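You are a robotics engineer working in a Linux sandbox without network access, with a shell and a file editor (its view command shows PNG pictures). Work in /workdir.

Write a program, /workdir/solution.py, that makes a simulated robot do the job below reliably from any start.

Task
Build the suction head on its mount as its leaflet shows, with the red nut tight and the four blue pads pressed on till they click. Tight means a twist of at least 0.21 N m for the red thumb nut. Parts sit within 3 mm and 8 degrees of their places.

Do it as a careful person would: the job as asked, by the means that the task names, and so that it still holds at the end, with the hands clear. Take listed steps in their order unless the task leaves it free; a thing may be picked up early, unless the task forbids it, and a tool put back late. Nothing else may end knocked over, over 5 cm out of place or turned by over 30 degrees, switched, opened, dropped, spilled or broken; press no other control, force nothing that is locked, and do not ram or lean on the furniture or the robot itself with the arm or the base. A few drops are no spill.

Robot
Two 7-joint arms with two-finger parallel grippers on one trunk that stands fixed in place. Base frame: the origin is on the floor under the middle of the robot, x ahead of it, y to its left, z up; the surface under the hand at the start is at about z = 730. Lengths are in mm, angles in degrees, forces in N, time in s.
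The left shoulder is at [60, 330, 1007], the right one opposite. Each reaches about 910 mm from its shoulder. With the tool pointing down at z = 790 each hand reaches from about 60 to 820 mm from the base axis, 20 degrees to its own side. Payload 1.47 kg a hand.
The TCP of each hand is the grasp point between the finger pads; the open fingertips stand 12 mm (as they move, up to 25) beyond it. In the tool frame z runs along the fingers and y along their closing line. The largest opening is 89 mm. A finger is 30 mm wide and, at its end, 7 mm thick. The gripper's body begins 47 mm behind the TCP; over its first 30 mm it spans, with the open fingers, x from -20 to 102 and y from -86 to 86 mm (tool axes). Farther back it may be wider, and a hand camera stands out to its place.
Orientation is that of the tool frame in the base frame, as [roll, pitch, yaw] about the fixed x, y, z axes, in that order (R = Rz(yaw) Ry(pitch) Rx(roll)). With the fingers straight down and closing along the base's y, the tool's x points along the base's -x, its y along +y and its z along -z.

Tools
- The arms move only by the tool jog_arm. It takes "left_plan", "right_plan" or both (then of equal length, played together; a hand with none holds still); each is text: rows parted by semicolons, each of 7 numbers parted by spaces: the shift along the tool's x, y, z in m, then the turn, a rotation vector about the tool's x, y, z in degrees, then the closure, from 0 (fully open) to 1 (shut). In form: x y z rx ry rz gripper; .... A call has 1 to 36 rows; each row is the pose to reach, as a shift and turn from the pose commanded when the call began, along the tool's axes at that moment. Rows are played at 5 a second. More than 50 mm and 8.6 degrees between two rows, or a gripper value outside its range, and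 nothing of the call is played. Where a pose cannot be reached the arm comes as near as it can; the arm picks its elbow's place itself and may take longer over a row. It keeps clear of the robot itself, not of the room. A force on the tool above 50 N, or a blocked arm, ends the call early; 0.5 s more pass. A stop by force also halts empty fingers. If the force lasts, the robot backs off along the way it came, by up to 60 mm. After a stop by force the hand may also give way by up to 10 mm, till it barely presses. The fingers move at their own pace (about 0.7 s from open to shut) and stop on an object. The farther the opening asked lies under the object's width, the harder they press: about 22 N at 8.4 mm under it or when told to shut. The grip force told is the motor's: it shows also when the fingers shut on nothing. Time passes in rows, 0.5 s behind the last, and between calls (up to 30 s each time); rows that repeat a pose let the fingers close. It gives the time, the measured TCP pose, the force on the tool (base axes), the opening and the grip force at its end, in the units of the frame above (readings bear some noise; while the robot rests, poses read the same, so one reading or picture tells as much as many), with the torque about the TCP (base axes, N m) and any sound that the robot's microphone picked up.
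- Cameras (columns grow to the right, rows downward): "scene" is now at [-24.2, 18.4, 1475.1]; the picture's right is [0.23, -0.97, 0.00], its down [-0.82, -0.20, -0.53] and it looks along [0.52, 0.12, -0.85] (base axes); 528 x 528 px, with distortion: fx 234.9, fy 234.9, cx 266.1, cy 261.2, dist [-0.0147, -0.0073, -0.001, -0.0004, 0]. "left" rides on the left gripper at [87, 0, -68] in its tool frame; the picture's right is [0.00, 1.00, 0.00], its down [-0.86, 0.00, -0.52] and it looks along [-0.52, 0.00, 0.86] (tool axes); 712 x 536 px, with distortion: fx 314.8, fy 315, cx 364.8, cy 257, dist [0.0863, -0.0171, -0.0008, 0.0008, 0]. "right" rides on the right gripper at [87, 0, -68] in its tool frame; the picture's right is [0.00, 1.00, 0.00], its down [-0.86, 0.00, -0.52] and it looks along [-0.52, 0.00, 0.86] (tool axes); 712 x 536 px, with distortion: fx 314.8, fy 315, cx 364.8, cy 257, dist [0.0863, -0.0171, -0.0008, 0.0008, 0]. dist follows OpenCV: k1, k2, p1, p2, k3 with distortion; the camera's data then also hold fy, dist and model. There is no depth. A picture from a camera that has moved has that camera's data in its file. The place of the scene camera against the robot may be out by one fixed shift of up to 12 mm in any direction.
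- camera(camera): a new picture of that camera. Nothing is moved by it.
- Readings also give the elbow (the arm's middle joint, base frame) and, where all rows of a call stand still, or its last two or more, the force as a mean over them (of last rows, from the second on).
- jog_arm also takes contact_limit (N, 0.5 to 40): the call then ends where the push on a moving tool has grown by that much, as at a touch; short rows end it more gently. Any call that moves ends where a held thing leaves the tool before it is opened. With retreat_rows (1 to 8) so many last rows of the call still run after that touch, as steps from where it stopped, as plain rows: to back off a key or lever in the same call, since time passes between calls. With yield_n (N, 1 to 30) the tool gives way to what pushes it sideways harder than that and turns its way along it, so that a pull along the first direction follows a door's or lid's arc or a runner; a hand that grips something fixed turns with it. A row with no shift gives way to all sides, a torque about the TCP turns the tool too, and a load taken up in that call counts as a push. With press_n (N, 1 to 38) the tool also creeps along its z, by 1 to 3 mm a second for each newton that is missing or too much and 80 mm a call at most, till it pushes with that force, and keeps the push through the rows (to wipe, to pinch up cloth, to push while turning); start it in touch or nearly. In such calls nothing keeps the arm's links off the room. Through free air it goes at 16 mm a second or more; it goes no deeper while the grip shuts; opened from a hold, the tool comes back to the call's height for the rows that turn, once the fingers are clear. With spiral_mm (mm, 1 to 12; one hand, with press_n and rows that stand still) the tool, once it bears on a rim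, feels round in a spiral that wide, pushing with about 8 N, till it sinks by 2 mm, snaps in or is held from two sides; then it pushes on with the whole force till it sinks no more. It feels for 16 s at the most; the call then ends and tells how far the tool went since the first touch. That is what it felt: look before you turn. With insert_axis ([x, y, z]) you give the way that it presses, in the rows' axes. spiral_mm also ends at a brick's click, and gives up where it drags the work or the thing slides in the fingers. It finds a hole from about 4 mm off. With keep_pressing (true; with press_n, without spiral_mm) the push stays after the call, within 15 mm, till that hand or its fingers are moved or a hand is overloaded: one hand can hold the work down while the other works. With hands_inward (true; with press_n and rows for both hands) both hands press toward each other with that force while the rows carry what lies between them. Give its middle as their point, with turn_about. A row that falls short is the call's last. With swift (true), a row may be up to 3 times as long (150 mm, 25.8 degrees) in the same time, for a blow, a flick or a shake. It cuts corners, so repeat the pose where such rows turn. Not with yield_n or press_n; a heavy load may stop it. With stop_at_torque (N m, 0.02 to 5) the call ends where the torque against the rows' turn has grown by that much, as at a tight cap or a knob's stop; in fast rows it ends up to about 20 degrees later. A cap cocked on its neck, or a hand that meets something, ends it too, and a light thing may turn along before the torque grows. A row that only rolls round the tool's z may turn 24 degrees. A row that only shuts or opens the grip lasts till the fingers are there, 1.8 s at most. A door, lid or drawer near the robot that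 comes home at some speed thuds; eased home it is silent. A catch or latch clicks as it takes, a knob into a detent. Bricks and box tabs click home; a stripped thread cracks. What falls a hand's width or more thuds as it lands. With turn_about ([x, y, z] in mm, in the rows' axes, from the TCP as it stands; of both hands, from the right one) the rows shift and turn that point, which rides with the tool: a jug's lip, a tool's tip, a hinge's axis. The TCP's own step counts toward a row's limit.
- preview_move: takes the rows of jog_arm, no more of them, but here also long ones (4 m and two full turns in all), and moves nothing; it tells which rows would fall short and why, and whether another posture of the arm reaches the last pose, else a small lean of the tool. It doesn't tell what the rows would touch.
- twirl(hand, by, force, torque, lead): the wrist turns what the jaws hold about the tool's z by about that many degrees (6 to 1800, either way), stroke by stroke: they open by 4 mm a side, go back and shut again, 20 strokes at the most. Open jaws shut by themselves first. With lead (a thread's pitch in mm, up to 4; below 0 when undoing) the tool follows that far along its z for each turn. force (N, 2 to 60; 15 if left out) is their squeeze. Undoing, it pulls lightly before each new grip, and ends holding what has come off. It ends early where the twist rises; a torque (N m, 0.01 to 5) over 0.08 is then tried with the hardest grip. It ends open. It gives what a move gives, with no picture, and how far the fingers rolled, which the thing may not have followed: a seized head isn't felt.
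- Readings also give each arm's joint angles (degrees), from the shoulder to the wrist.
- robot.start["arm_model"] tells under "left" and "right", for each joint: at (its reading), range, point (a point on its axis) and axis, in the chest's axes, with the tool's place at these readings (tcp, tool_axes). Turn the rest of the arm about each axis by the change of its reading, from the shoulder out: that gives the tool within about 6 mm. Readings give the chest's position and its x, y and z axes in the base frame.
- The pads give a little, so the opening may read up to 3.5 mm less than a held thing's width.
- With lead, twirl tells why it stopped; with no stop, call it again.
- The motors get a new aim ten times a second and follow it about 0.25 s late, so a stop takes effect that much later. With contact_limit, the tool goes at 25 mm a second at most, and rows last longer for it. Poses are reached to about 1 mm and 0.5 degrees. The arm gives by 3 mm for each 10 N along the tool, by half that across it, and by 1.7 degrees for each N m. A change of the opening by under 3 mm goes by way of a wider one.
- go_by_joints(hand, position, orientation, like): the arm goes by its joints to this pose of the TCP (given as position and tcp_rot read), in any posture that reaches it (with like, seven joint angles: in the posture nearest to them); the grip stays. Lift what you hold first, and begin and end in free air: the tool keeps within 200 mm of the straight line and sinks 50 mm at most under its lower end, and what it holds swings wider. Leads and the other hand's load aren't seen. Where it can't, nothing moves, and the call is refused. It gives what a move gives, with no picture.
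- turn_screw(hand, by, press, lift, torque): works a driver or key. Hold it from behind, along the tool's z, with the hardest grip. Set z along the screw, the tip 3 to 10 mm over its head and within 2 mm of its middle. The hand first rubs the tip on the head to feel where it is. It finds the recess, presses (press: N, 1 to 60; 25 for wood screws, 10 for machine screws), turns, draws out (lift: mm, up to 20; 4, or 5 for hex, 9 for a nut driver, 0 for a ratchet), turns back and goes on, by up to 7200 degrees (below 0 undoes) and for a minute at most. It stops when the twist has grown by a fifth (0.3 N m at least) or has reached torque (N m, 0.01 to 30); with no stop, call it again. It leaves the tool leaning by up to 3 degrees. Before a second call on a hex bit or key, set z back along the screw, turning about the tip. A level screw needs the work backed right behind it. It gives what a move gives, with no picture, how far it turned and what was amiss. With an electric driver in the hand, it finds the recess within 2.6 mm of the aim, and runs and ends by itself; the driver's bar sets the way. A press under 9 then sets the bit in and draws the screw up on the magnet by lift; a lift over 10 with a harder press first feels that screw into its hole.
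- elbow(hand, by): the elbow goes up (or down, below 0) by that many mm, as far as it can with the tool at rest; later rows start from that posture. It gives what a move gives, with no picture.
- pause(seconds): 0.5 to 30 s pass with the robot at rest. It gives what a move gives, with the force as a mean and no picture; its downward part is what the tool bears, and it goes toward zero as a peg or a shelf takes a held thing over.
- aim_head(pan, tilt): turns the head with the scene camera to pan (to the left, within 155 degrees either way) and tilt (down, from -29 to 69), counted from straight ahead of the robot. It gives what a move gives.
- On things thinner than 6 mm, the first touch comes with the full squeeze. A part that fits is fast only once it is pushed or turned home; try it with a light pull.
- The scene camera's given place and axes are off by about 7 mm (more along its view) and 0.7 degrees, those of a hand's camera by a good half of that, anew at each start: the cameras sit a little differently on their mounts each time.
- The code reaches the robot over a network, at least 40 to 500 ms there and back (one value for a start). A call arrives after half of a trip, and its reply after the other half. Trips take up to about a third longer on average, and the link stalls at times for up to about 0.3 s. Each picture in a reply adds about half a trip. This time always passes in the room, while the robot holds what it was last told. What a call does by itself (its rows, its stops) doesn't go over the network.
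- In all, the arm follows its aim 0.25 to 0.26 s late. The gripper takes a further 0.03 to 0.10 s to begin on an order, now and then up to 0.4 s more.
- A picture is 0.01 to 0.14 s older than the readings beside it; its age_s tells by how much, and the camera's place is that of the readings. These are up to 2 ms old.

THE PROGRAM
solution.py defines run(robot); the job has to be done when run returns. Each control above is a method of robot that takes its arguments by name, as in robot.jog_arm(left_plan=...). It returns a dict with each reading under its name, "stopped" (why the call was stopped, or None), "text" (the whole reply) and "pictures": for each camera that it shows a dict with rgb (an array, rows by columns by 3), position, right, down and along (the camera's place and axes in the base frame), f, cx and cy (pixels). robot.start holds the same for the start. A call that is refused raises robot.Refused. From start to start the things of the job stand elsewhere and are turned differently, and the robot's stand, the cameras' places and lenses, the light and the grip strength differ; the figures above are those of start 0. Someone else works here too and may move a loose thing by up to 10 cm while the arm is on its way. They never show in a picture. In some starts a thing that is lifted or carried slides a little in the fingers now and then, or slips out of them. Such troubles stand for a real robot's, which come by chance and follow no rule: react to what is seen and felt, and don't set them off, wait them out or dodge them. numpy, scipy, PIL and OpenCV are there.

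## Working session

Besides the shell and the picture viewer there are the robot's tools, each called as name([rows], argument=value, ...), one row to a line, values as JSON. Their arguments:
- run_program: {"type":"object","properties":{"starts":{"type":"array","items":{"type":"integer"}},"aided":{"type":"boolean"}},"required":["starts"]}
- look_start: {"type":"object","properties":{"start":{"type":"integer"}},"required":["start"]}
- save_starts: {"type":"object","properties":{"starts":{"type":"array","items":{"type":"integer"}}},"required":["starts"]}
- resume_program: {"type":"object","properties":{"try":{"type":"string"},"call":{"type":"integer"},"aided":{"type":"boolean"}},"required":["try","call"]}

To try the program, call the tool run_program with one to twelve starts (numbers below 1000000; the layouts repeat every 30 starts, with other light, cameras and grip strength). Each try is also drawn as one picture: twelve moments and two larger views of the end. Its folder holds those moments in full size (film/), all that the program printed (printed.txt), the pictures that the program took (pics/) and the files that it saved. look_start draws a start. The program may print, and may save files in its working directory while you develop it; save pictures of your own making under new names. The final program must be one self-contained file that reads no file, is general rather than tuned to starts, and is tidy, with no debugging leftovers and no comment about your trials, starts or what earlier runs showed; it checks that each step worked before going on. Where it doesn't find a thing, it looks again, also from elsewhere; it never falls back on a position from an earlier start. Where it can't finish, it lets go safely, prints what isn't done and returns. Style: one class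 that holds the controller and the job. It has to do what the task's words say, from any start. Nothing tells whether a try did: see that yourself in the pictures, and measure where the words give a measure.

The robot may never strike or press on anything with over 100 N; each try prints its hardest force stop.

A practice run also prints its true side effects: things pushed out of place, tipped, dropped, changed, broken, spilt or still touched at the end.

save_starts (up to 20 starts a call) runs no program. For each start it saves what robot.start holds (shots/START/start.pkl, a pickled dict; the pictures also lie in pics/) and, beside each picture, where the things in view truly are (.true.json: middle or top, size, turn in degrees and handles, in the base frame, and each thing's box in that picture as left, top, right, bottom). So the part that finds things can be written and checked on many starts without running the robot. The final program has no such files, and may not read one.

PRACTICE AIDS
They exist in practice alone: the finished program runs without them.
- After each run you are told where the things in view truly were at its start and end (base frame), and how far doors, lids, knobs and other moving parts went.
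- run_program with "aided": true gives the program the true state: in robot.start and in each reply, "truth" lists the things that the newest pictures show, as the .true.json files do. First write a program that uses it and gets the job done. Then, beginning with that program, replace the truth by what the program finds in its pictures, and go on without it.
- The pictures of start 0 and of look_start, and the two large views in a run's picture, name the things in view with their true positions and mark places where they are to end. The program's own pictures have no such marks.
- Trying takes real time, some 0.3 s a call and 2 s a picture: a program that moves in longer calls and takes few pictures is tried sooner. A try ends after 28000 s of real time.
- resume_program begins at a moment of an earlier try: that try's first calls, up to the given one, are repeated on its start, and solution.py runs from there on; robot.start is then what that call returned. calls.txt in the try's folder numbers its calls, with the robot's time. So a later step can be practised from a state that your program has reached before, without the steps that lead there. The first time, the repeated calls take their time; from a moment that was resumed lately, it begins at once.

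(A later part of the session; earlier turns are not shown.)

View /tmp/a.png

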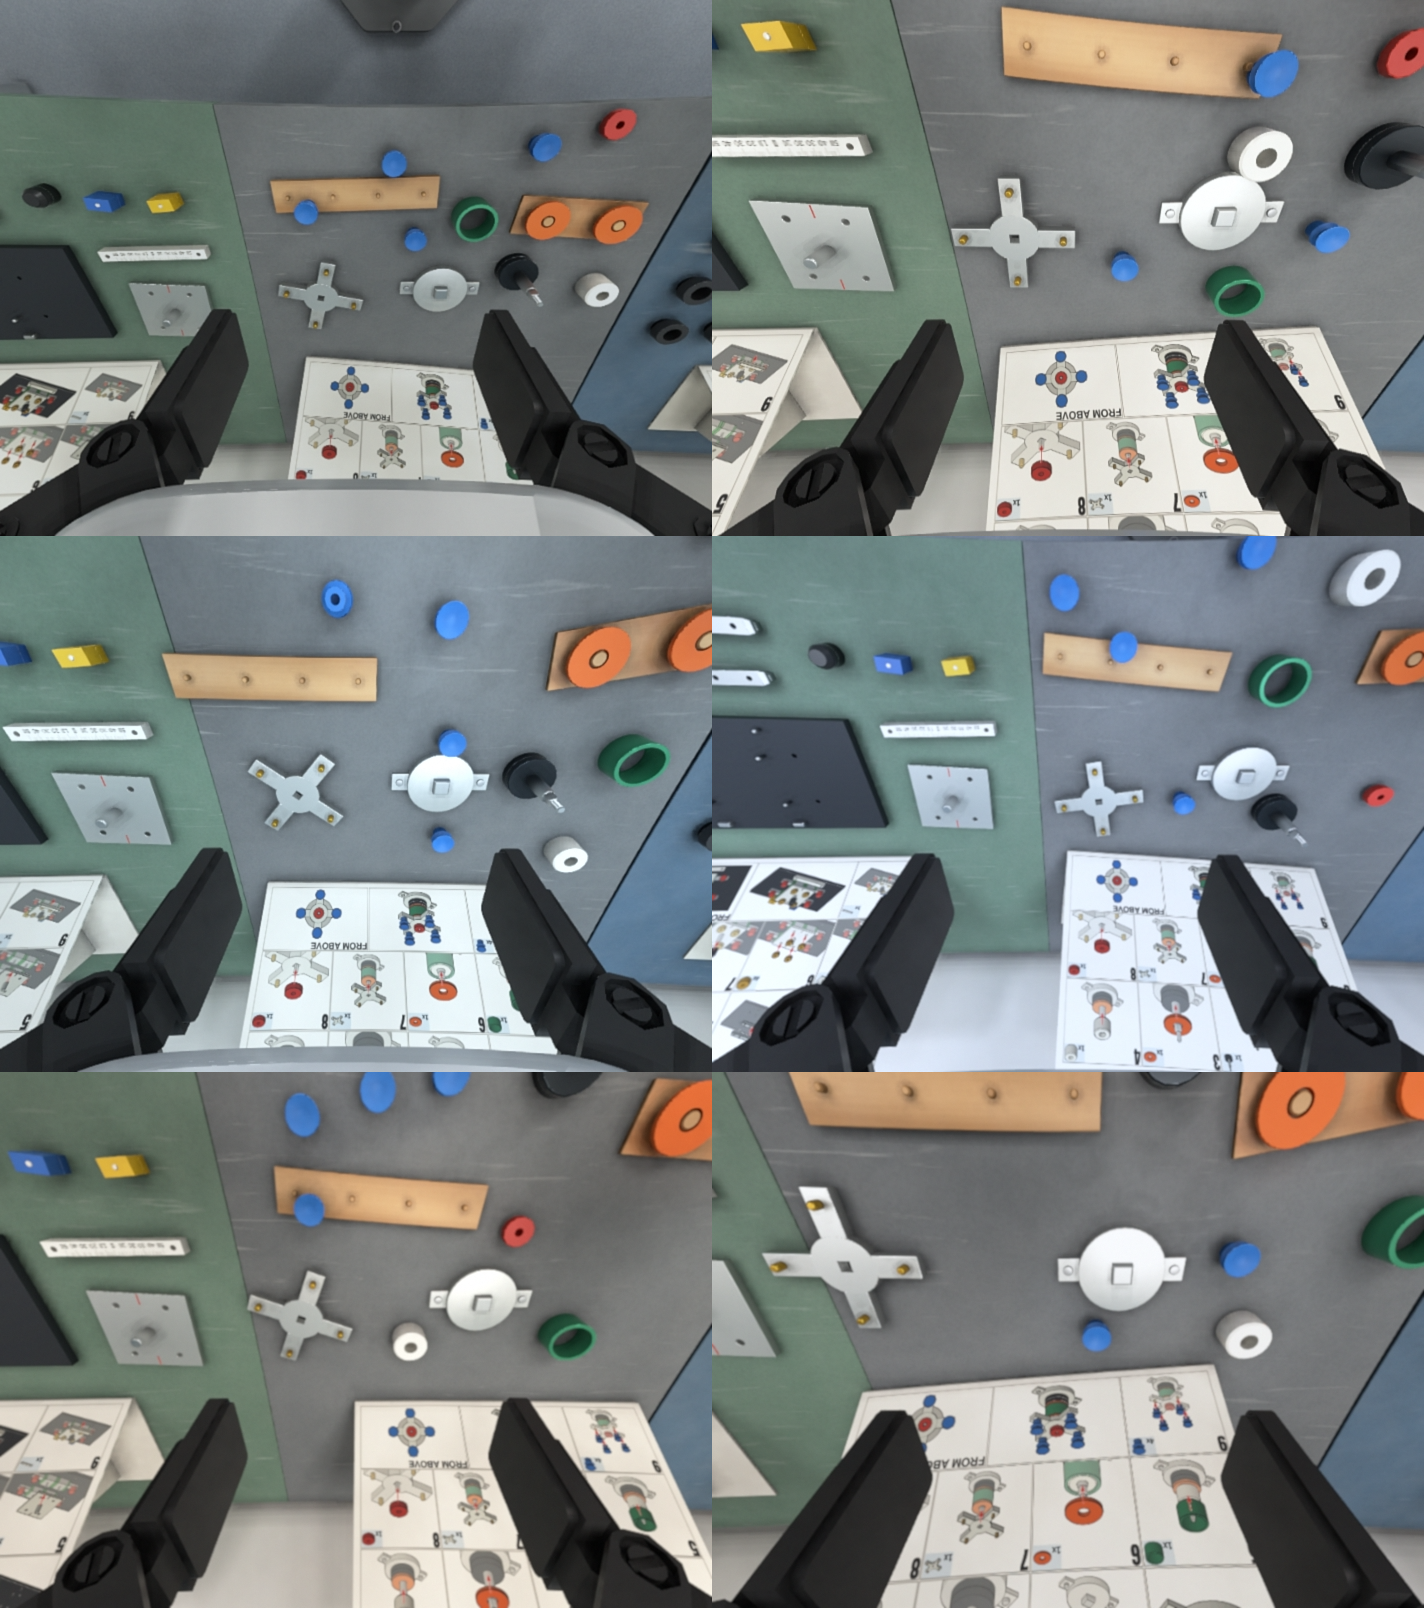

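View /tmp/b.png

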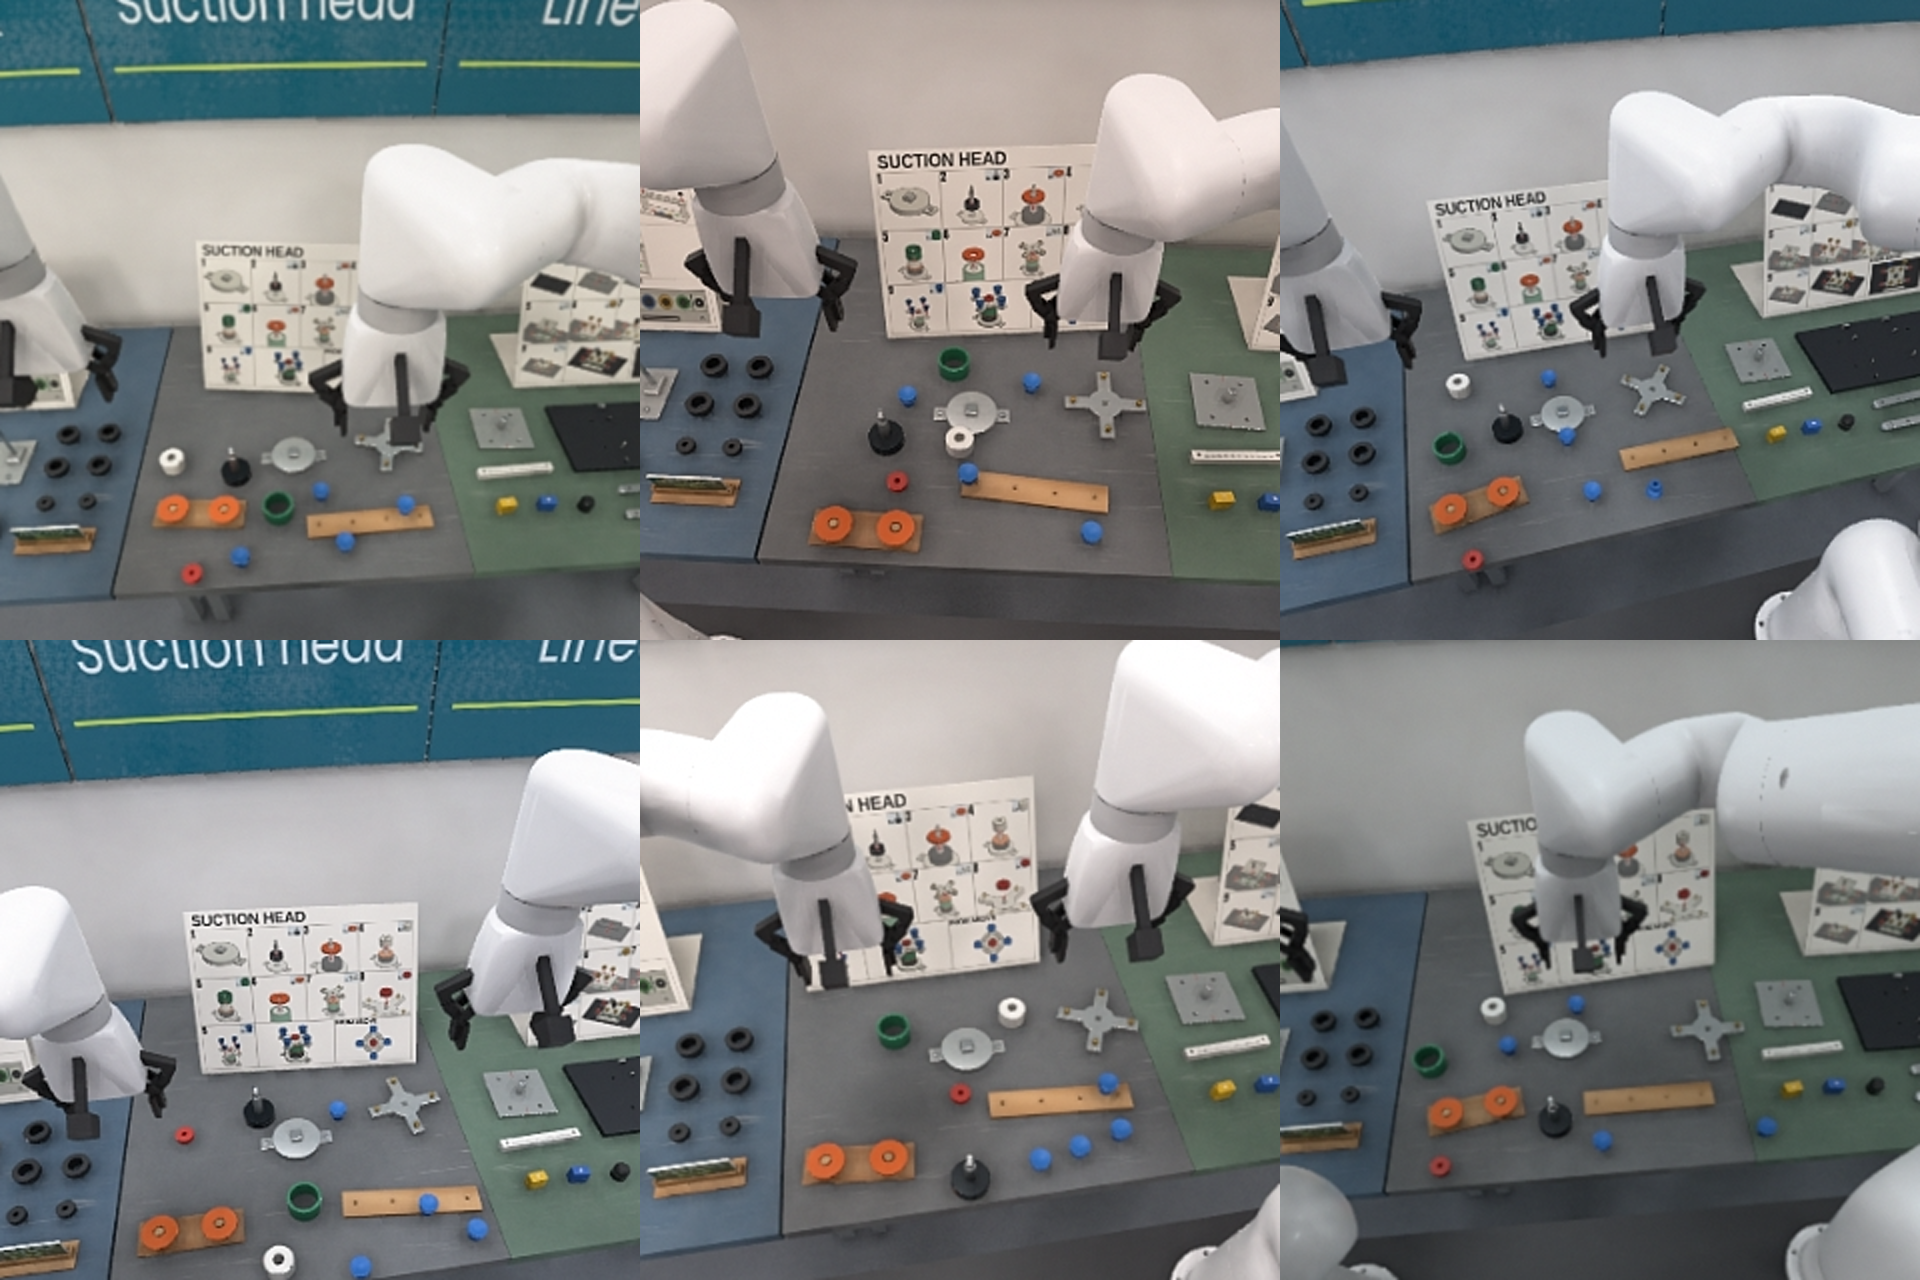

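```bash
mkdir -p /workdir/dev; cd /workdir; cat > dev/base.py <<'E'
import numpy as np, cv2, pickle
from scipy.spatial.transform import Rotation as Rot, Slerp
DOWN = np.array([[-1.,0,0],[0,1,0],[0,0,-1]])
def rz(a): return Rot.from_euler('z',a,degrees=True).as_matrix()
def ry(a): return Rot.from_euler('y',a,degrees=True).as_matrix()
def rx(a): return Rot.from_euler('x',a,degrees=True).as_matrix()
class B:
    def __init__(s, robot):
        s.r=robot; s.last=robot.start; s.n=0
        s.cmd={h:s.meas(h) for h in ('left','right')}
        s.grip={'left':0.,'right':0.}
    def meas(s,h):
        return np.array(s.last[h+'_position'],float), Rot.from_euler('xyz',s.last[h+'_tcp_rot'],degrees=True).as_matrix()
    def rows(s,h,way,step=45,turn=8):
        p0,R0=s.cmd[h]; p,R=p0,R0; out=[]
        for q,Q,g in way:
            q=np.array(q,float)
            rv=Rot.from_matrix(R.T@Q).as_rotvec()
            n=max(1,int(np.ceil(max(np.linalg.norm(q-p)/step,np.degrees(np.linalg.norm(rv))/turn))))
            for i in range(1,n+1):
                pi=p+(q-p)*i/n; Ri=R@Rot.from_rotvec(rv*i/n).as_matrix()
                out.append(list(R0.T@(pi-p0)/1000)+list(np.degrees(Rot.from_matrix(R0.T@Ri).as_rotvec()))+[g])
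            p,R=q,Q
        return '; '.join(' '.join(f'{v:.5f}' for v in r) for r in out)
    def go(s,h,p=None,R=None,g=None,step=45,turn=8,hold=0,**kw):
        if p is None: p=s.cmd[h][0]
        if R is None: R=s.cmd[h][1]
        if g is None: g=s.grip[h]
        s.grip[h]=g
        s.last=s.r.jog_arm(**{h+'_plan':s.rows(h,[(p,R,g)]*(1+hold),step,turn)},**kw)
        s.cmd[h]=(np.array(p,float),R)
        m=s.meas(h)
        print(h,'to',np.round(p,1),'at',m[0],s.last[h+'_tcp_rot'],'F',s.last[h+'_contact_force'],'T',s.last[h+'_wrist_torque'],'w',s.last[h+'_grip_width'],s.last[h+'_grasp_force'],'stop',s.last['stopped'],'t',s.last['t'], list(s.last.get('pictures',{})))
        if s.last['stopped'] or kw: s.cmd[h]=m; print(s.last['text'])
        return s.last
    def snap(s,c,name):
        r=s.r.camera(camera=c)
        pickle.dump(r,open(f'{name}.pkl','wb'))
        return r
    def look(s,h,target,dist,yaw,tilt,name):
        R=rz(yaw)@ry(-tilt)@DOWN
        d=R@np.array([-0.25,0,0.968])
        c=np.array(target)-d*dist
        s.go(h,c-R@np.array([87,0,-68.]),R,hold=1)
        return s.snap(h,name)
E
cat dev/base.py > solution.py; cat >> solution.py <<'E'
def run(robot):
    b=B(robot)
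    print([k for k in dir(robot) if not k.startswith('_')])
    r=b.go('left',[400,520,1000]); print(r['text']); print(r.keys())
    b.go('right',[462,100,1030])
    for i,(y,z) in enumerate([(240,930),(60,930),(60,860),(240,860),(240,800),(60,800)]):
        x=690+(z-730)*0.36
        b.look('right',[x,y,z],190,0,45,f'leaf{i}')
    b.go('right',[462,100,1030],DOWN)
E
```

```text
(no output)
```

run_program(starts=[0], aided=true)

```text
start 0: the program ran to its end; ended at 17 s after 15 calls; force stops 0; side effects: none; picture: runs/004_start0/film.png
truly, at the start (base frame, mm): black coupling middle [557.0, 247.0, 773.0], turned -83.0 degrees; orange seal middle [322.0, 311.0, 748.0], turned -94.0 degrees; orange seal middle [317.0, 221.0, 748.0], turned -94.0 degrees; white filter middle [430.0, 331.0, 745.0], turned 166.0 degrees; green filter sleeve middle [587.0, 113.0, 745.0], turned -97.0 degrees; silver cross middle [531.0, -53.0, 741.0], turned 167.0 degrees; red thumb nut middle [414.0, 182.0, 737.0], turned 38.0 degrees; blue suction pad middle [565.0, 345.0, 743.0], turned 147.0 degrees; blue suction pad middle [419.0, 63.0, 743.0], turned -109.0 degrees; blue suction pad middle [403.0, 241.0, 743.0], turned -126.0 degrees; blue suction pad middle [276.0, 42.0, 743.0], turned 165.0 degrees; black holder ring middle [488.0, 497.0, 740.0], turned 90.0 degrees; black thumb nut middle [410.0, 502.0, 737.0], turned 90.0 degrees; black holder ring middle [570.0, 497.0, 740.0], turned 90.0 degrees; black holder ring middle [488.0, 577.0, 740.0], turned 90.0 degrees; dock sign middle [335.0, 540.0, 757.0], turned -90.0 degrees
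truly, at the end (base frame, mm): black coupling middle [557.0, 247.0, 773.0], turned -83.0 degrees; orange seal middle [322.0, 311.0, 748.0], turned -94.0 degrees; orange seal middle [317.0, 221.0, 748.0], turned -94.0 degrees; white filter middle [430.0, 331.0, 745.0], turned 166.0 degrees; green filter sleeve middle [587.0, 113.0, 745.0], turned -97.0 degrees; silver cross middle [531.0, -53.0, 741.0], turned 167.0 degrees; red thumb nut middle [414.0, 182.0, 737.0], turned 38.0 degrees; blue suction pad middle [565.0, 345.0, 743.0], turned 147.0 degrees; blue suction pad middle [419.0, 63.0, 743.0], turned -109.0 degrees; blue suction pad middle [403.0, 241.0, 743.0], turned -126.0 degrees; blue suction pad middle [276.0, 42.0, 743.0], turned 165.0 degrees; dock sign middle [335.0, 540.0, 757.0], turned -90.0 degrees; black thumb nut middle [410.0, 502.0, 737.0], turned 90.0 degrees; black thumb nut middle [410.0, 577.0, 737.0], turned 90.0 degrees; black holder ring middle [488.0, 497.0, 740.0], turned 90.0 degrees; sign foot middle [335.0, 540.0, 739.0], turned -90.0 degrees
-0.3, -0.2] T [-0.01, -0.02, -0.03] w 88.9 0.1 stop None t 1.0 []
t: 1.0
left_position: [399.4, 521.7, 1000.9]
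left_tcp_rot: [-179.9, 0.2, -180.0]
left_contact_force: [-0.3, -0.3, -0.2]
left_wrist_torque: [-0.01, -0.02, -0.03]
left_grip_width: 88.9
left_grasp_force: 0.1
left_joint angles: [-44.9, -17.1, 13.8, 128.4, 4.5, 68.3, 146.6]
left_elbow: [42.3, 296.1, 1298.3]
right_position: [462.8, -18.6, 1031.6]
right_tcp_rot: [-179.9, 0.1, 179.9]
right_contact_force: [-0.3, -0.8, -0.2]
right_wrist_torque: [0.0, 0.03, 0.02]
right_grip_width: 88.7
right_grasp_force: 0.0
right_joint angles: [25.0, 6.0, 13.5, 99.4, -1.6, 74.8, -141.1]
right_elbow: [127.5, -285.9, 1293.7]
left joints allow a turn about the tool's z of: [330.0, -30.0]
chest position: [-0.2, 0.0, 1007.0]
chest axes: [[1.0, 0.0, 0.0], [0.0, 1.0, 0.0], [0.0, 0.0, 1.0]]
head pan, tilt: [13.3, 57.8]
dict_keys(['stopped', 'text', 't', 'left_position', 'left_tcp_rot', 'left_contact_force', 'left_wrist_torque', 'left_grip_width', 'left_grasp_force', 'left_joint angles', 'left_elbow', 'right_position', 'right_tcp_rot', 'right_contact_force', 'right_wrist_torque', 'right_grip_width', 'right_grasp_force', 'right_joint angles', 'right_elbow', "left joints allow a turn about the tool's z of", 'chest position', 'chest axes', 'head pan, tilt', 'truth', 'pictures'])
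right to [ 462  100 1030] at [ 462.1  101.1 1030.3] [-179.9, 0.1, 179.9] F [0.7, -0.4, 0.8] T [-0.03, 0.01, -0.02] w 88.7 0.0 stop None t 2.3 []
right to [ 708.   240.  1039.9] at [ 622.8  191.7 1036.5] [180.0, 29.9, -179.8] F [1.0, -0.2, 0.4] T [-0.04, 0.01, 0.02] w 88.7 0.0 stop None t 4.1 []
right to [ 708.    60.  1039.9] at [ 622.9   12.2 1035.2] [179.9, 30.0, -180.0] F [-0.2, 0.3, -0.6] T [0.0, -0.01, 0.0] w 88.7 0.2 stop None t 6.4 []
right to [682.8  60.  969.9] at [580.8  12.6 973.2] [179.9, 30.1, 180.0] F [-0.7, 0.4, 0.0] T [0.0, -0.02, 0.0] w 88.7 0.1 stop None t 7.7 []
right to [682.8 240.  969.9] at [582.2 191.9 973.3] [179.9, 30.0, -180.0] F [-0.3, 0.6, -0.6] T [0.0, 0.0, -0.01] w 88.7 0.1 stop None t 10.2 []
right to [661.2 240.  909.9] at [545.1 193.6 922.4] [179.9, 30.0, -180.0] F [-0.6, 0.3, -0.3] T [-0.01, 0.0, -0.02] w 88.7 0.0 stop None t 12.2 []
right to [661.2  60.  909.9] at [545.5  11.7 923.1] [179.9, 30.0, -180.0] F [0.3, -0.4, 0.3] T [-0.01, 0.0, 0.02] w 88.7 0.1 stop None t 14.0 []
right to [ 462  100 1030] at [ 383.9   53.9 1089.3] [179.9, -15.2, -179.8] F [-0.9, 0.3, -1.1] T [-0.02, 0.03, 0.04] w 88.7 0.0 stop None t 16.6 []
```

```bash
cd /workdir/runs/004_start0; ls . pics film; head -c 1500 printed.txt; cat calls.txt | cut -c1-600; python3 -c "
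import pickle
r=pickle.load(open('leaf0.pkl','rb')); print(r['text']); print(r.keys())"
```

```text
.:
calls.txt
film
film.png
leaf0.pkl
leaf1.pkl
leaf2.pkl
leaf3.pkl
leaf4.pkl
leaf5.pkl
pics
printed.txt
solution.py

film:
00_0s.png
01_0s.png
02_6s.png
03_6s.png
04_6s.png
05_6s.png
06_12s.png
07_12s.png
08_12s.png
09_12s.png
10_17s.png
11_17s.png

pics:
000_left.json
000_left.png
000_right.json
000_right.png
000_scene.json
000_scene.png
004_right.json
004_right.png
007_right.json
007_right.png
009_right.json
009_right.png
011_right.json
011_right.png
014_right.json
014_right.png
016_right.json
016_right.png
['Refused', 'start']
left to [ 400  520 1000] at [ 399.4  521.7 1000.9] [-179.9, 0.2, -180.0] F [-0.3, -0.3, -0.2] T [-0.01, -0.02, -0.03] w 88.9 0.1 stop None t 1.0 []
t: 1.0
left_position: [399.4, 521.7, 1000.9]
left_tcp_rot: [-179.9, 0.2, -180.0]
left_contact_force: [-0.3, -0.3, -0.2]
left_wrist_torque: [-0.01, -0.02, -0.03]
left_grip_width: 88.9
left_grasp_force: 0.1
left_joint angles: [-44.9, -17.1, 13.8, 128.4, 4.5, 68.3, 146.6]
left_elbow: [42.3, 296.1, 1298.3]
right_position: [462.8, -18.6, 1031.6]
right_tcp_rot: [-179.9, 0.1, 179.9]
right_contact_force: [-0.3, -0.8, -0.2]
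right_wrist_torque: [0.0, 0.03, 0.02]
right_grip_width: 88.7
right_grasp_force: 0.0
right_joint angles: [25.0, 6.0, 13.5, 99.4, -1.6, 74.8, -141.1]
right_elbow: [127.5, -285.9, 1293.7]
left joints allow a turn about the tool's z of: [330.0, -30.0]
chest position: [-0.2, 0.0, 1007.0]
chest axes: [[1.0, 0.0, 0.0], [0.0, 1.0, 0.0], [0.0, 0.0, 1.0]]
head pan, tilt: [13.3, 57.8]
dict_keys(['stopped', 'text', 't', 'left_position', 'left_tcp_rot', 'left_contact_force', 'left_wrist_torque', 'left_grip_width', 'left_grasp_force', 'left_joint angles', 'left_elbow', 'right_position', 'right_tcp_rot', 'right_contact_force', 'right_wrist_torque', 'right_grip_width', 'right_grasp_force', 'right_joint angles', 'right_elbow', "left joints allow a turn about the tool's z of", 'chest position', 'chest axes', 'head pan, tilt', 'truth', 'pictures'])
right to [ 462  100 1030] at [ 462.1  101.1 1030.3] [-179.9, 0.1, 179.1 1.0 s jog_arm
2 2.3 s jog_arm
3 4.1 s jog_arm
4 4.2 s camera
5 6.4 s jog_arm
6 6.5 s camera
7 7.7 s jog_arm
8 7.8 s camera
9 10.2 s jog_arm
10 10.2 s camera
11 12.2 s jog_arm
12 12.3 s camera
13 14.0 s jog_arm
14 14.0 s camera
15 16.6 s jog_arm
taken
dict_keys(['stopped', 'text', 'taken', 'truth', 'pictures'])
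```

View /workdir/runs/004_start0/film.png

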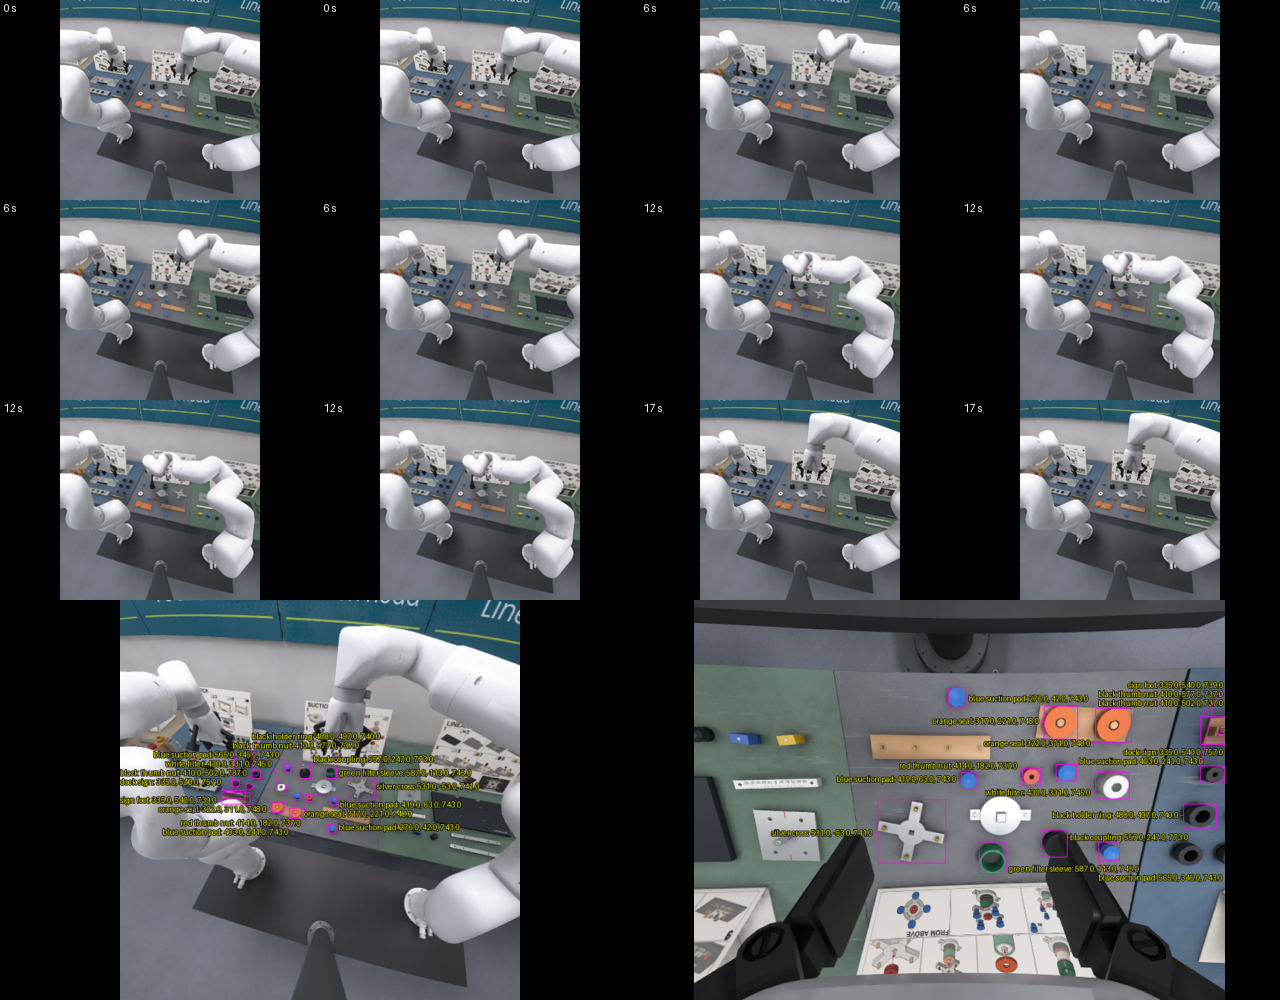

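```bash
cd /workdir/runs/004_start0/pics; python3 -c "
import cv2,numpy as np
ims=[cv2.imread(f'{n:03d}_right.png')[::-1,::-1] for n in (4,7,9,11,14,16)]
cv2.imwrite('/tmp/a.png',np.vstack([np.hstack(ims[i:i+2]) for i in (0,2,4)]))"
```

```text
(no output)
```

View /tmp/a.png

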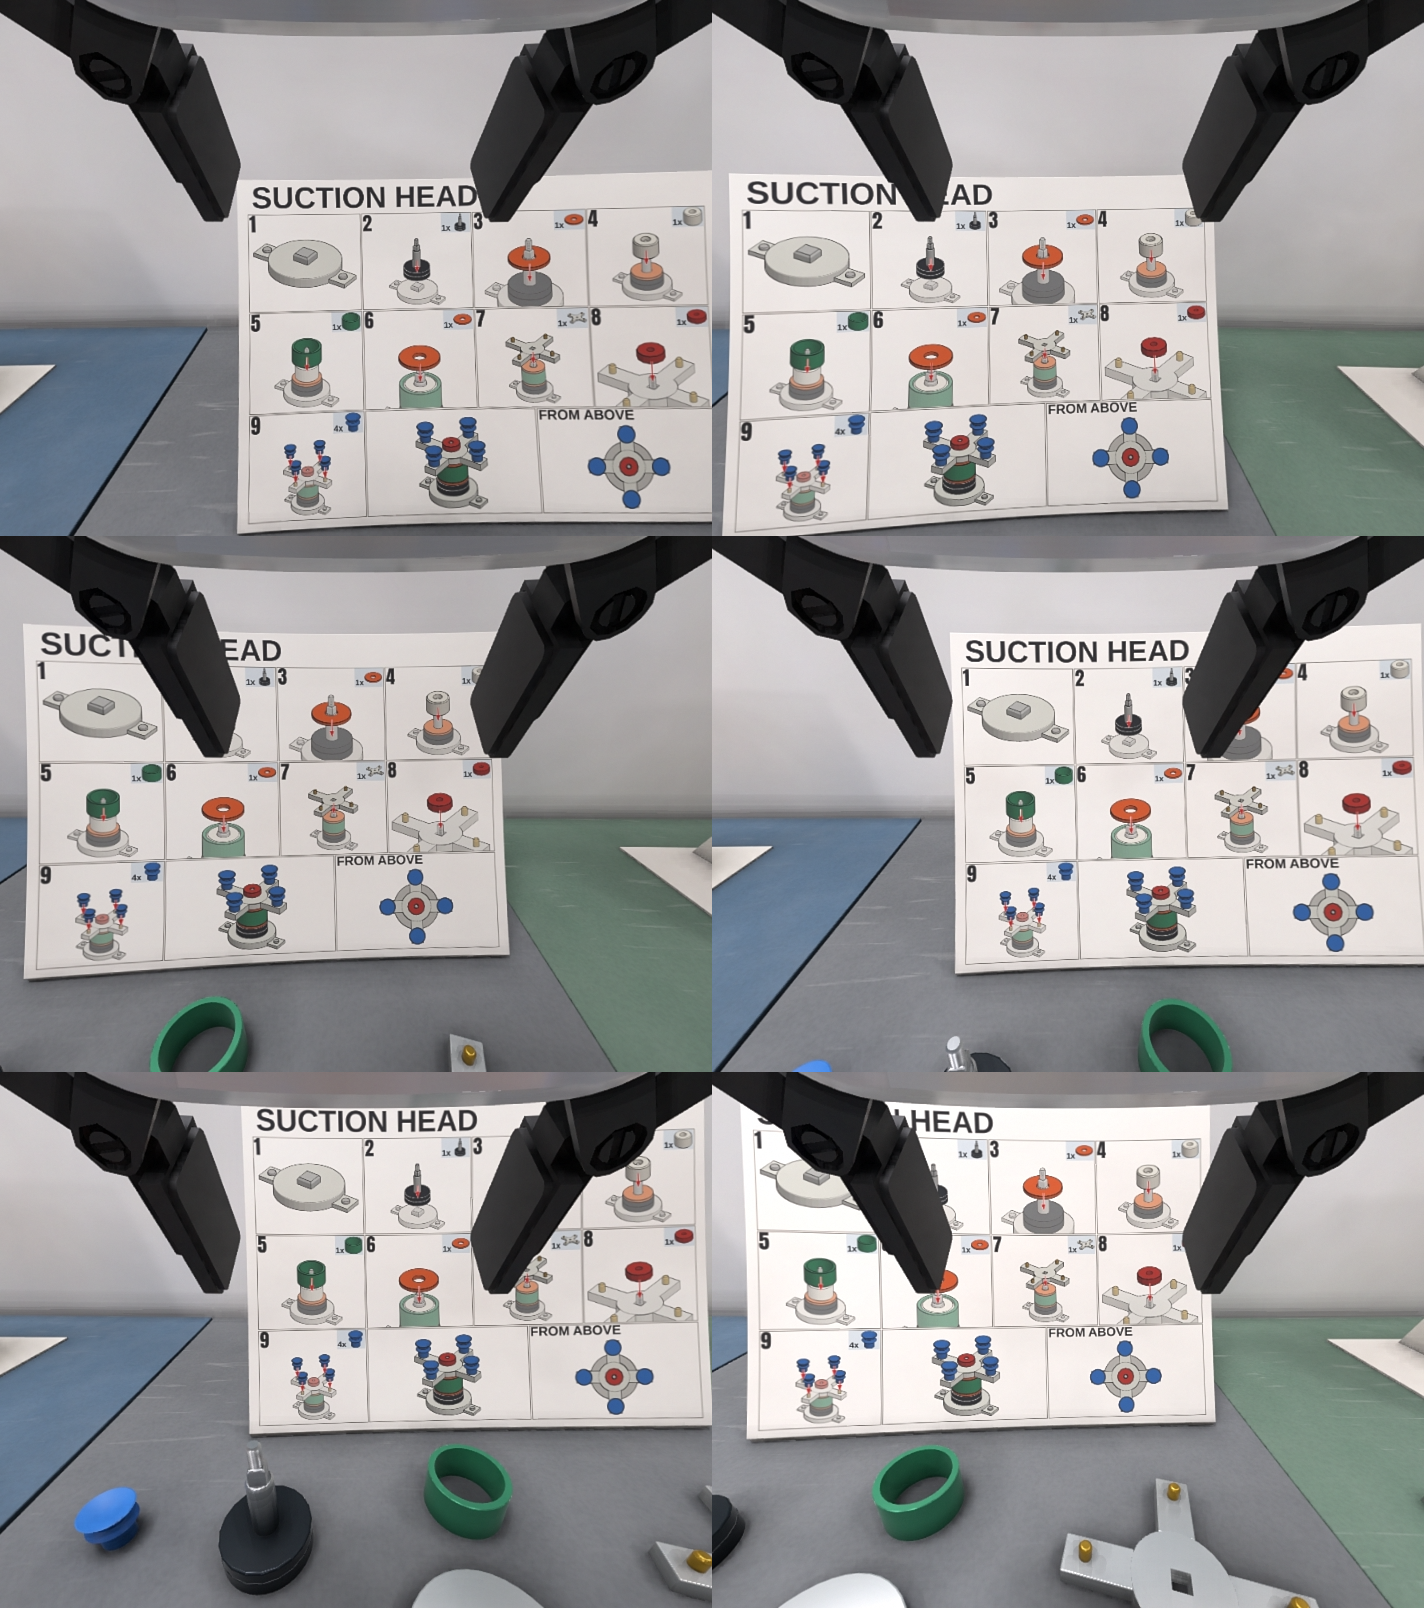

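```bash
cd /workdir; python3 - <<'E'
s=open('dev/base.py').read()
s=s.replace("""        if s.last['stopped'] or kw: s.cmd[h]=m; print(s.last['text'])""","""        if s.last['stopped'] or kw or np.linalg.norm(m[0]-p)>4:
            s.cmd[h]=m; print('   ',[l for l in s.last['text'].split('\\n') if not l.startswith(('left_','right_','chest','head','t:'))])""")
s=s.replace("r=s.r.camera(camera=c)\n","r=s.r.camera(camera=c); r['last']={k:v for k,v in s.last.items() if k!='pictures'}\n")
open('dev/base.py','w').write(s)
E
cat dev/base.py > solution.py; cat >> solution.py <<'E'
def run(robot):
    b=B(robot)
    b.go('right',[400,-300,1030])
    h='left'
    b.go(h,[462,200,1000])
    def at(p,yaw,tilt,name):
        b.go(h,p,rz(yaw)@ry(-tilt)@DOWN,hold=1); b.snap(h,name)
    at([670,200,985],0,40,'l0')
    at([670,100,985],0,40,'l1')
    at([645,100,920],0,40,'l2')
    at([645,200,920],0,40,'l3')
    at([610,200,860],0,40,'l4')
    at([610,80,860],0,40,'l5')
    at([500,150,900],0,0,'m0')
    at([530,150,800],0,0,'m1')
    at([530,150,900],0,0,'m2')
    at([590,247,860],0,0,'c0')
    at([530,247,860],0,0,'c1')
    at([500,247,830],0,30,'c2')
    at([480,247,830],0,30,'c3')
    at([480,247,900],0,0,'c4')
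    at([450,210,800],0,0,'n0')
    at([340,260,800],0,0,'s0')
    at([340,260,900],0,0,'s1')
    at([530,-53,900],0,0,'x0')
    at([560,-53,810],0,0,'x1')
E
```

```text
(no output)
```

run_program(starts=[0], aided=true)

```text
start 0: the program ran to its end; ended at 34 s after 40 calls; force stops 0; side effects: none; picture: runs/005_start0/film.png
truly, at the start (base frame, mm): black coupling middle [557.0, 247.0, 773.0], turned -83.0 degrees; orange seal middle [322.0, 311.0, 748.0], turned -94.0 degrees; orange seal middle [317.0, 221.0, 748.0], turned -94.0 degrees; white filter middle [430.0, 331.0, 745.0], turned 166.0 degrees; green filter sleeve middle [587.0, 113.0, 745.0], turned -97.0 degrees; silver cross middle [531.0, -53.0, 741.0], turned 167.0 degrees; red thumb nut middle [414.0, 182.0, 737.0], turned 38.0 degrees; blue suction pad middle [565.0, 345.0, 743.0], turned 147.0 degrees; blue suction pad middle [419.0, 63.0, 743.0], turned -109.0 degrees; blue suction pad middle [403.0, 241.0, 743.0], turned -126.0 degrees; blue suction pad middle [276.0, 42.0, 743.0], turned 165.0 degrees; black holder ring middle [488.0, 497.0, 740.0], turned 90.0 degrees; black thumb nut middle [410.0, 502.0, 737.0], turned 90.0 degrees; black holder ring middle [570.0, 497.0, 740.0], turned 90.0 degrees; black holder ring middle [488.0, 577.0, 740.0], turned 90.0 degrees; dock sign middle [335.0, 540.0, 757.0], turned -90.0 degrees
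truly, at the end (base frame, mm): black coupling middle [557.0, 247.0, 773.0], turned -83.0 degrees; orange seal middle [322.0, 311.0, 748.0], turned -94.0 degrees; orange seal middle [317.0, 221.0, 748.0], turned -94.0 degrees; white filter middle [430.0, 331.0, 745.0], turned 166.0 degrees; green filter sleeve middle [587.0, 113.0, 745.0], turned -97.0 degrees; silver cross middle [531.0, -53.0, 741.0], turned 167.0 degrees; red thumb nut middle [414.0, 182.0, 737.0], turned 38.0 degrees; blue suction pad middle [565.0, 345.0, 743.0], turned 147.0 degrees; blue suction pad middle [419.0, 63.0, 743.0], turned -109.0 degrees; blue suction pad middle [403.0, 241.0, 743.0], turned -126.0 degrees; blue suction pad middle [276.0, 42.0, 743.0], turned 165.0 degrees; pad board middle [360.0, -7.0, 737.0], turned -90.0 degrees; suction head leaflet middle [755.0, 80.0, 863.0], turned -87.0 degrees; blue limit sensor middle [350.0, -324.0, 743.0], turned -96.0 degrees; yellow limit sensor middle [350.0, -250.0, 743.0], turned -84.0 degrees; white scale bar middle [430.0, -292.0, 737.0], turned -88.0 degrees
99.4 860.5] [-179.9, 40.0, 180.0] F [-0.5, 0.2, -0.3] T [0.03, -0.02, 0.01] w 88.9 0.0 stop None t 11.7 []
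left to [610  80 860] at [610.   78.7 859.5] [-179.9, 40.0, 180.0] F [0.2, 0.2, -0.6] T [0.0, -0.02, -0.02] w 88.9 0.0 stop None t 13.3 []
left to [500 150 900] at [498.6 152.2 900.3] [-179.9, -0.1, -179.9] F [-0.3, 0.4, -0.4] T [0.0, 0.02, -0.02] w 88.9 0.0 stop None t 15.3 []
left to [530 150 800] at [531.1 150.  800.1] [180.0, -0.2, -179.9] F [0.8, -0.7, -0.9] T [0.02, -0.04, -0.02] w 88.9 0.1 stop None t 16.8 []
left to [530 150 900] at [530.8 152.8 899.7] [-179.9, -0.1, -179.9] F [-0.7, 0.5, -0.5] T [0.0, 0.01, -0.04] w 88.9 0.1 stop None t 18.3 []
left to [590 247 860] at [588.5 249.3 860.3] [-179.9, -0.2, -179.9] F [0.1, -0.1, 0.0] T [-0.01, 0.02, -0.01] w 88.9 0.1 stop None t 19.8 []
left to [530 247 860] at [529.1 248.1 859.4] [-179.9, -0.1, -179.9] F [-0.3, 0.0, -0.1] T [-0.03, -0.01, 0.01] w 88.9 0.1 stop None t 21.1 []
left to [500 247 830] at [499.5 247.4 829.9] [-180.0, 30.0, -179.8] F [-1.3, 0.9, -0.1] T [0.0, -0.02, 0.02] w 88.9 0.0 stop None t 22.9 []
left to [480 247 830] at [480.2 246.9 830.3] [-180.0, 30.0, -179.8] F [-0.3, 0.1, 0.1] T [-0.02, 0.01, 0.01] w 88.9 0.0 stop None t 24.0 []
left to [480 247 900] at [479.9 246.8 899.1] [179.7, -0.3, 179.9] F [0.2, 0.0, -0.5] T [0.01, 0.01, 0.0] w 88.9 0.0 stop None t 25.8 []
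left to [450 210 800] at [451.6 208.7 801.5] [179.8, -0.3, 179.9] F [-0.3, -0.3, -0.1] T [0.01, -0.02, 0.05] w 88.9 0.0 stop None t 27.3 []
left to [340 260 800] at [340.5 258.8 802.5] [179.9, 0.0, 180.0] F [-0.1, 0.8, -0.4] T [0.03, -0.01, 0.0] w 88.9 0.1 stop None t 28.8 []
left to [340 260 900] at [339.6 259.7 900. ] [179.9, -0.1, 180.0] F [-0.3, 0.2, 0.0] T [-0.02, 0.03, 0.01] w 88.9 0.1 stop None t 30.3 []
left to [530 -53 900] at [504.  -10.2 897.1] [179.8, -0.3, 179.7] F [-0.9, 0.7, -0.2] T [0.01, 0.02, -0.03] w 88.9 0.0 stop None t 32.9 []
    ['left hand out of reach, approached as far as the arm can: row 8 (row 8: joint 7 at its end (1 is at the shoulder); short by 8.0 mm and 0.0 degrees)', "left joints allow a turn about the tool's z of: [350.0, 0.0]"]
left to [560 -53 810] at [509.2 -13.7 889. ] [-179.9, -0.3, 179.1] F [0.6, 0.1, 0.0] T [0.01, -0.02, -0.01] w 88.9 0.0 stop None t 33.8 []
    ['left hand out of reach, approached as far as the arm can: row 1 (row 1: joint 7 at its end (1 is at the shoulder); short by 26.0 mm and 1.0 degrees)', "left joints allow a turn about the tool's z of: [350.0, 0.0]"]
```

```bash
cd /workdir/runs/005_start0/; cat > /workdir/dev/mont.py <<'E'
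import cv2,numpy as np,pickle,sys
def img(f):
    if f.endswith('.png'): return cv2.imread(f)
    r=pickle.load(open(f if f.endswith('.pkl') else f+'.pkl','rb'))
    return np.ascontiguousarray(list(r['pictures'].values())[0]['rgb'][:,:,::-1])
def mont(ims,cols,out='/tmp/a.png'):
    H=max(i.shape[0] for i in ims); W=max(i.shape[1] for i in ims)
    ims=[cv2.copyMakeBorder(i,0,H-i.shape[0],0,W-i.shape[1],cv2.BORDER_CONSTANT) for i in ims]
    while len(ims)%cols: ims.append(np.zeros_like(ims[0]))
    cv2.imwrite(out,np.vstack([np.hstack(ims[i:i+cols]) for i in range(0,len(ims),cols)]))
if __name__=='__main__':
    mont([img(f)[::-1,::-1] for f in sys.argv[3:]],int(sys.argv[2]),sys.argv[1])
E
python3 /workdir/dev/mont.py /tmp/a.png 2 l0 l1 l2 l3 l4 l5;  python3 /workdir/dev/mont.py /tmp/b.png 2 m1 c0 c2 c3 n0 s0
```

```text
(no output)
```

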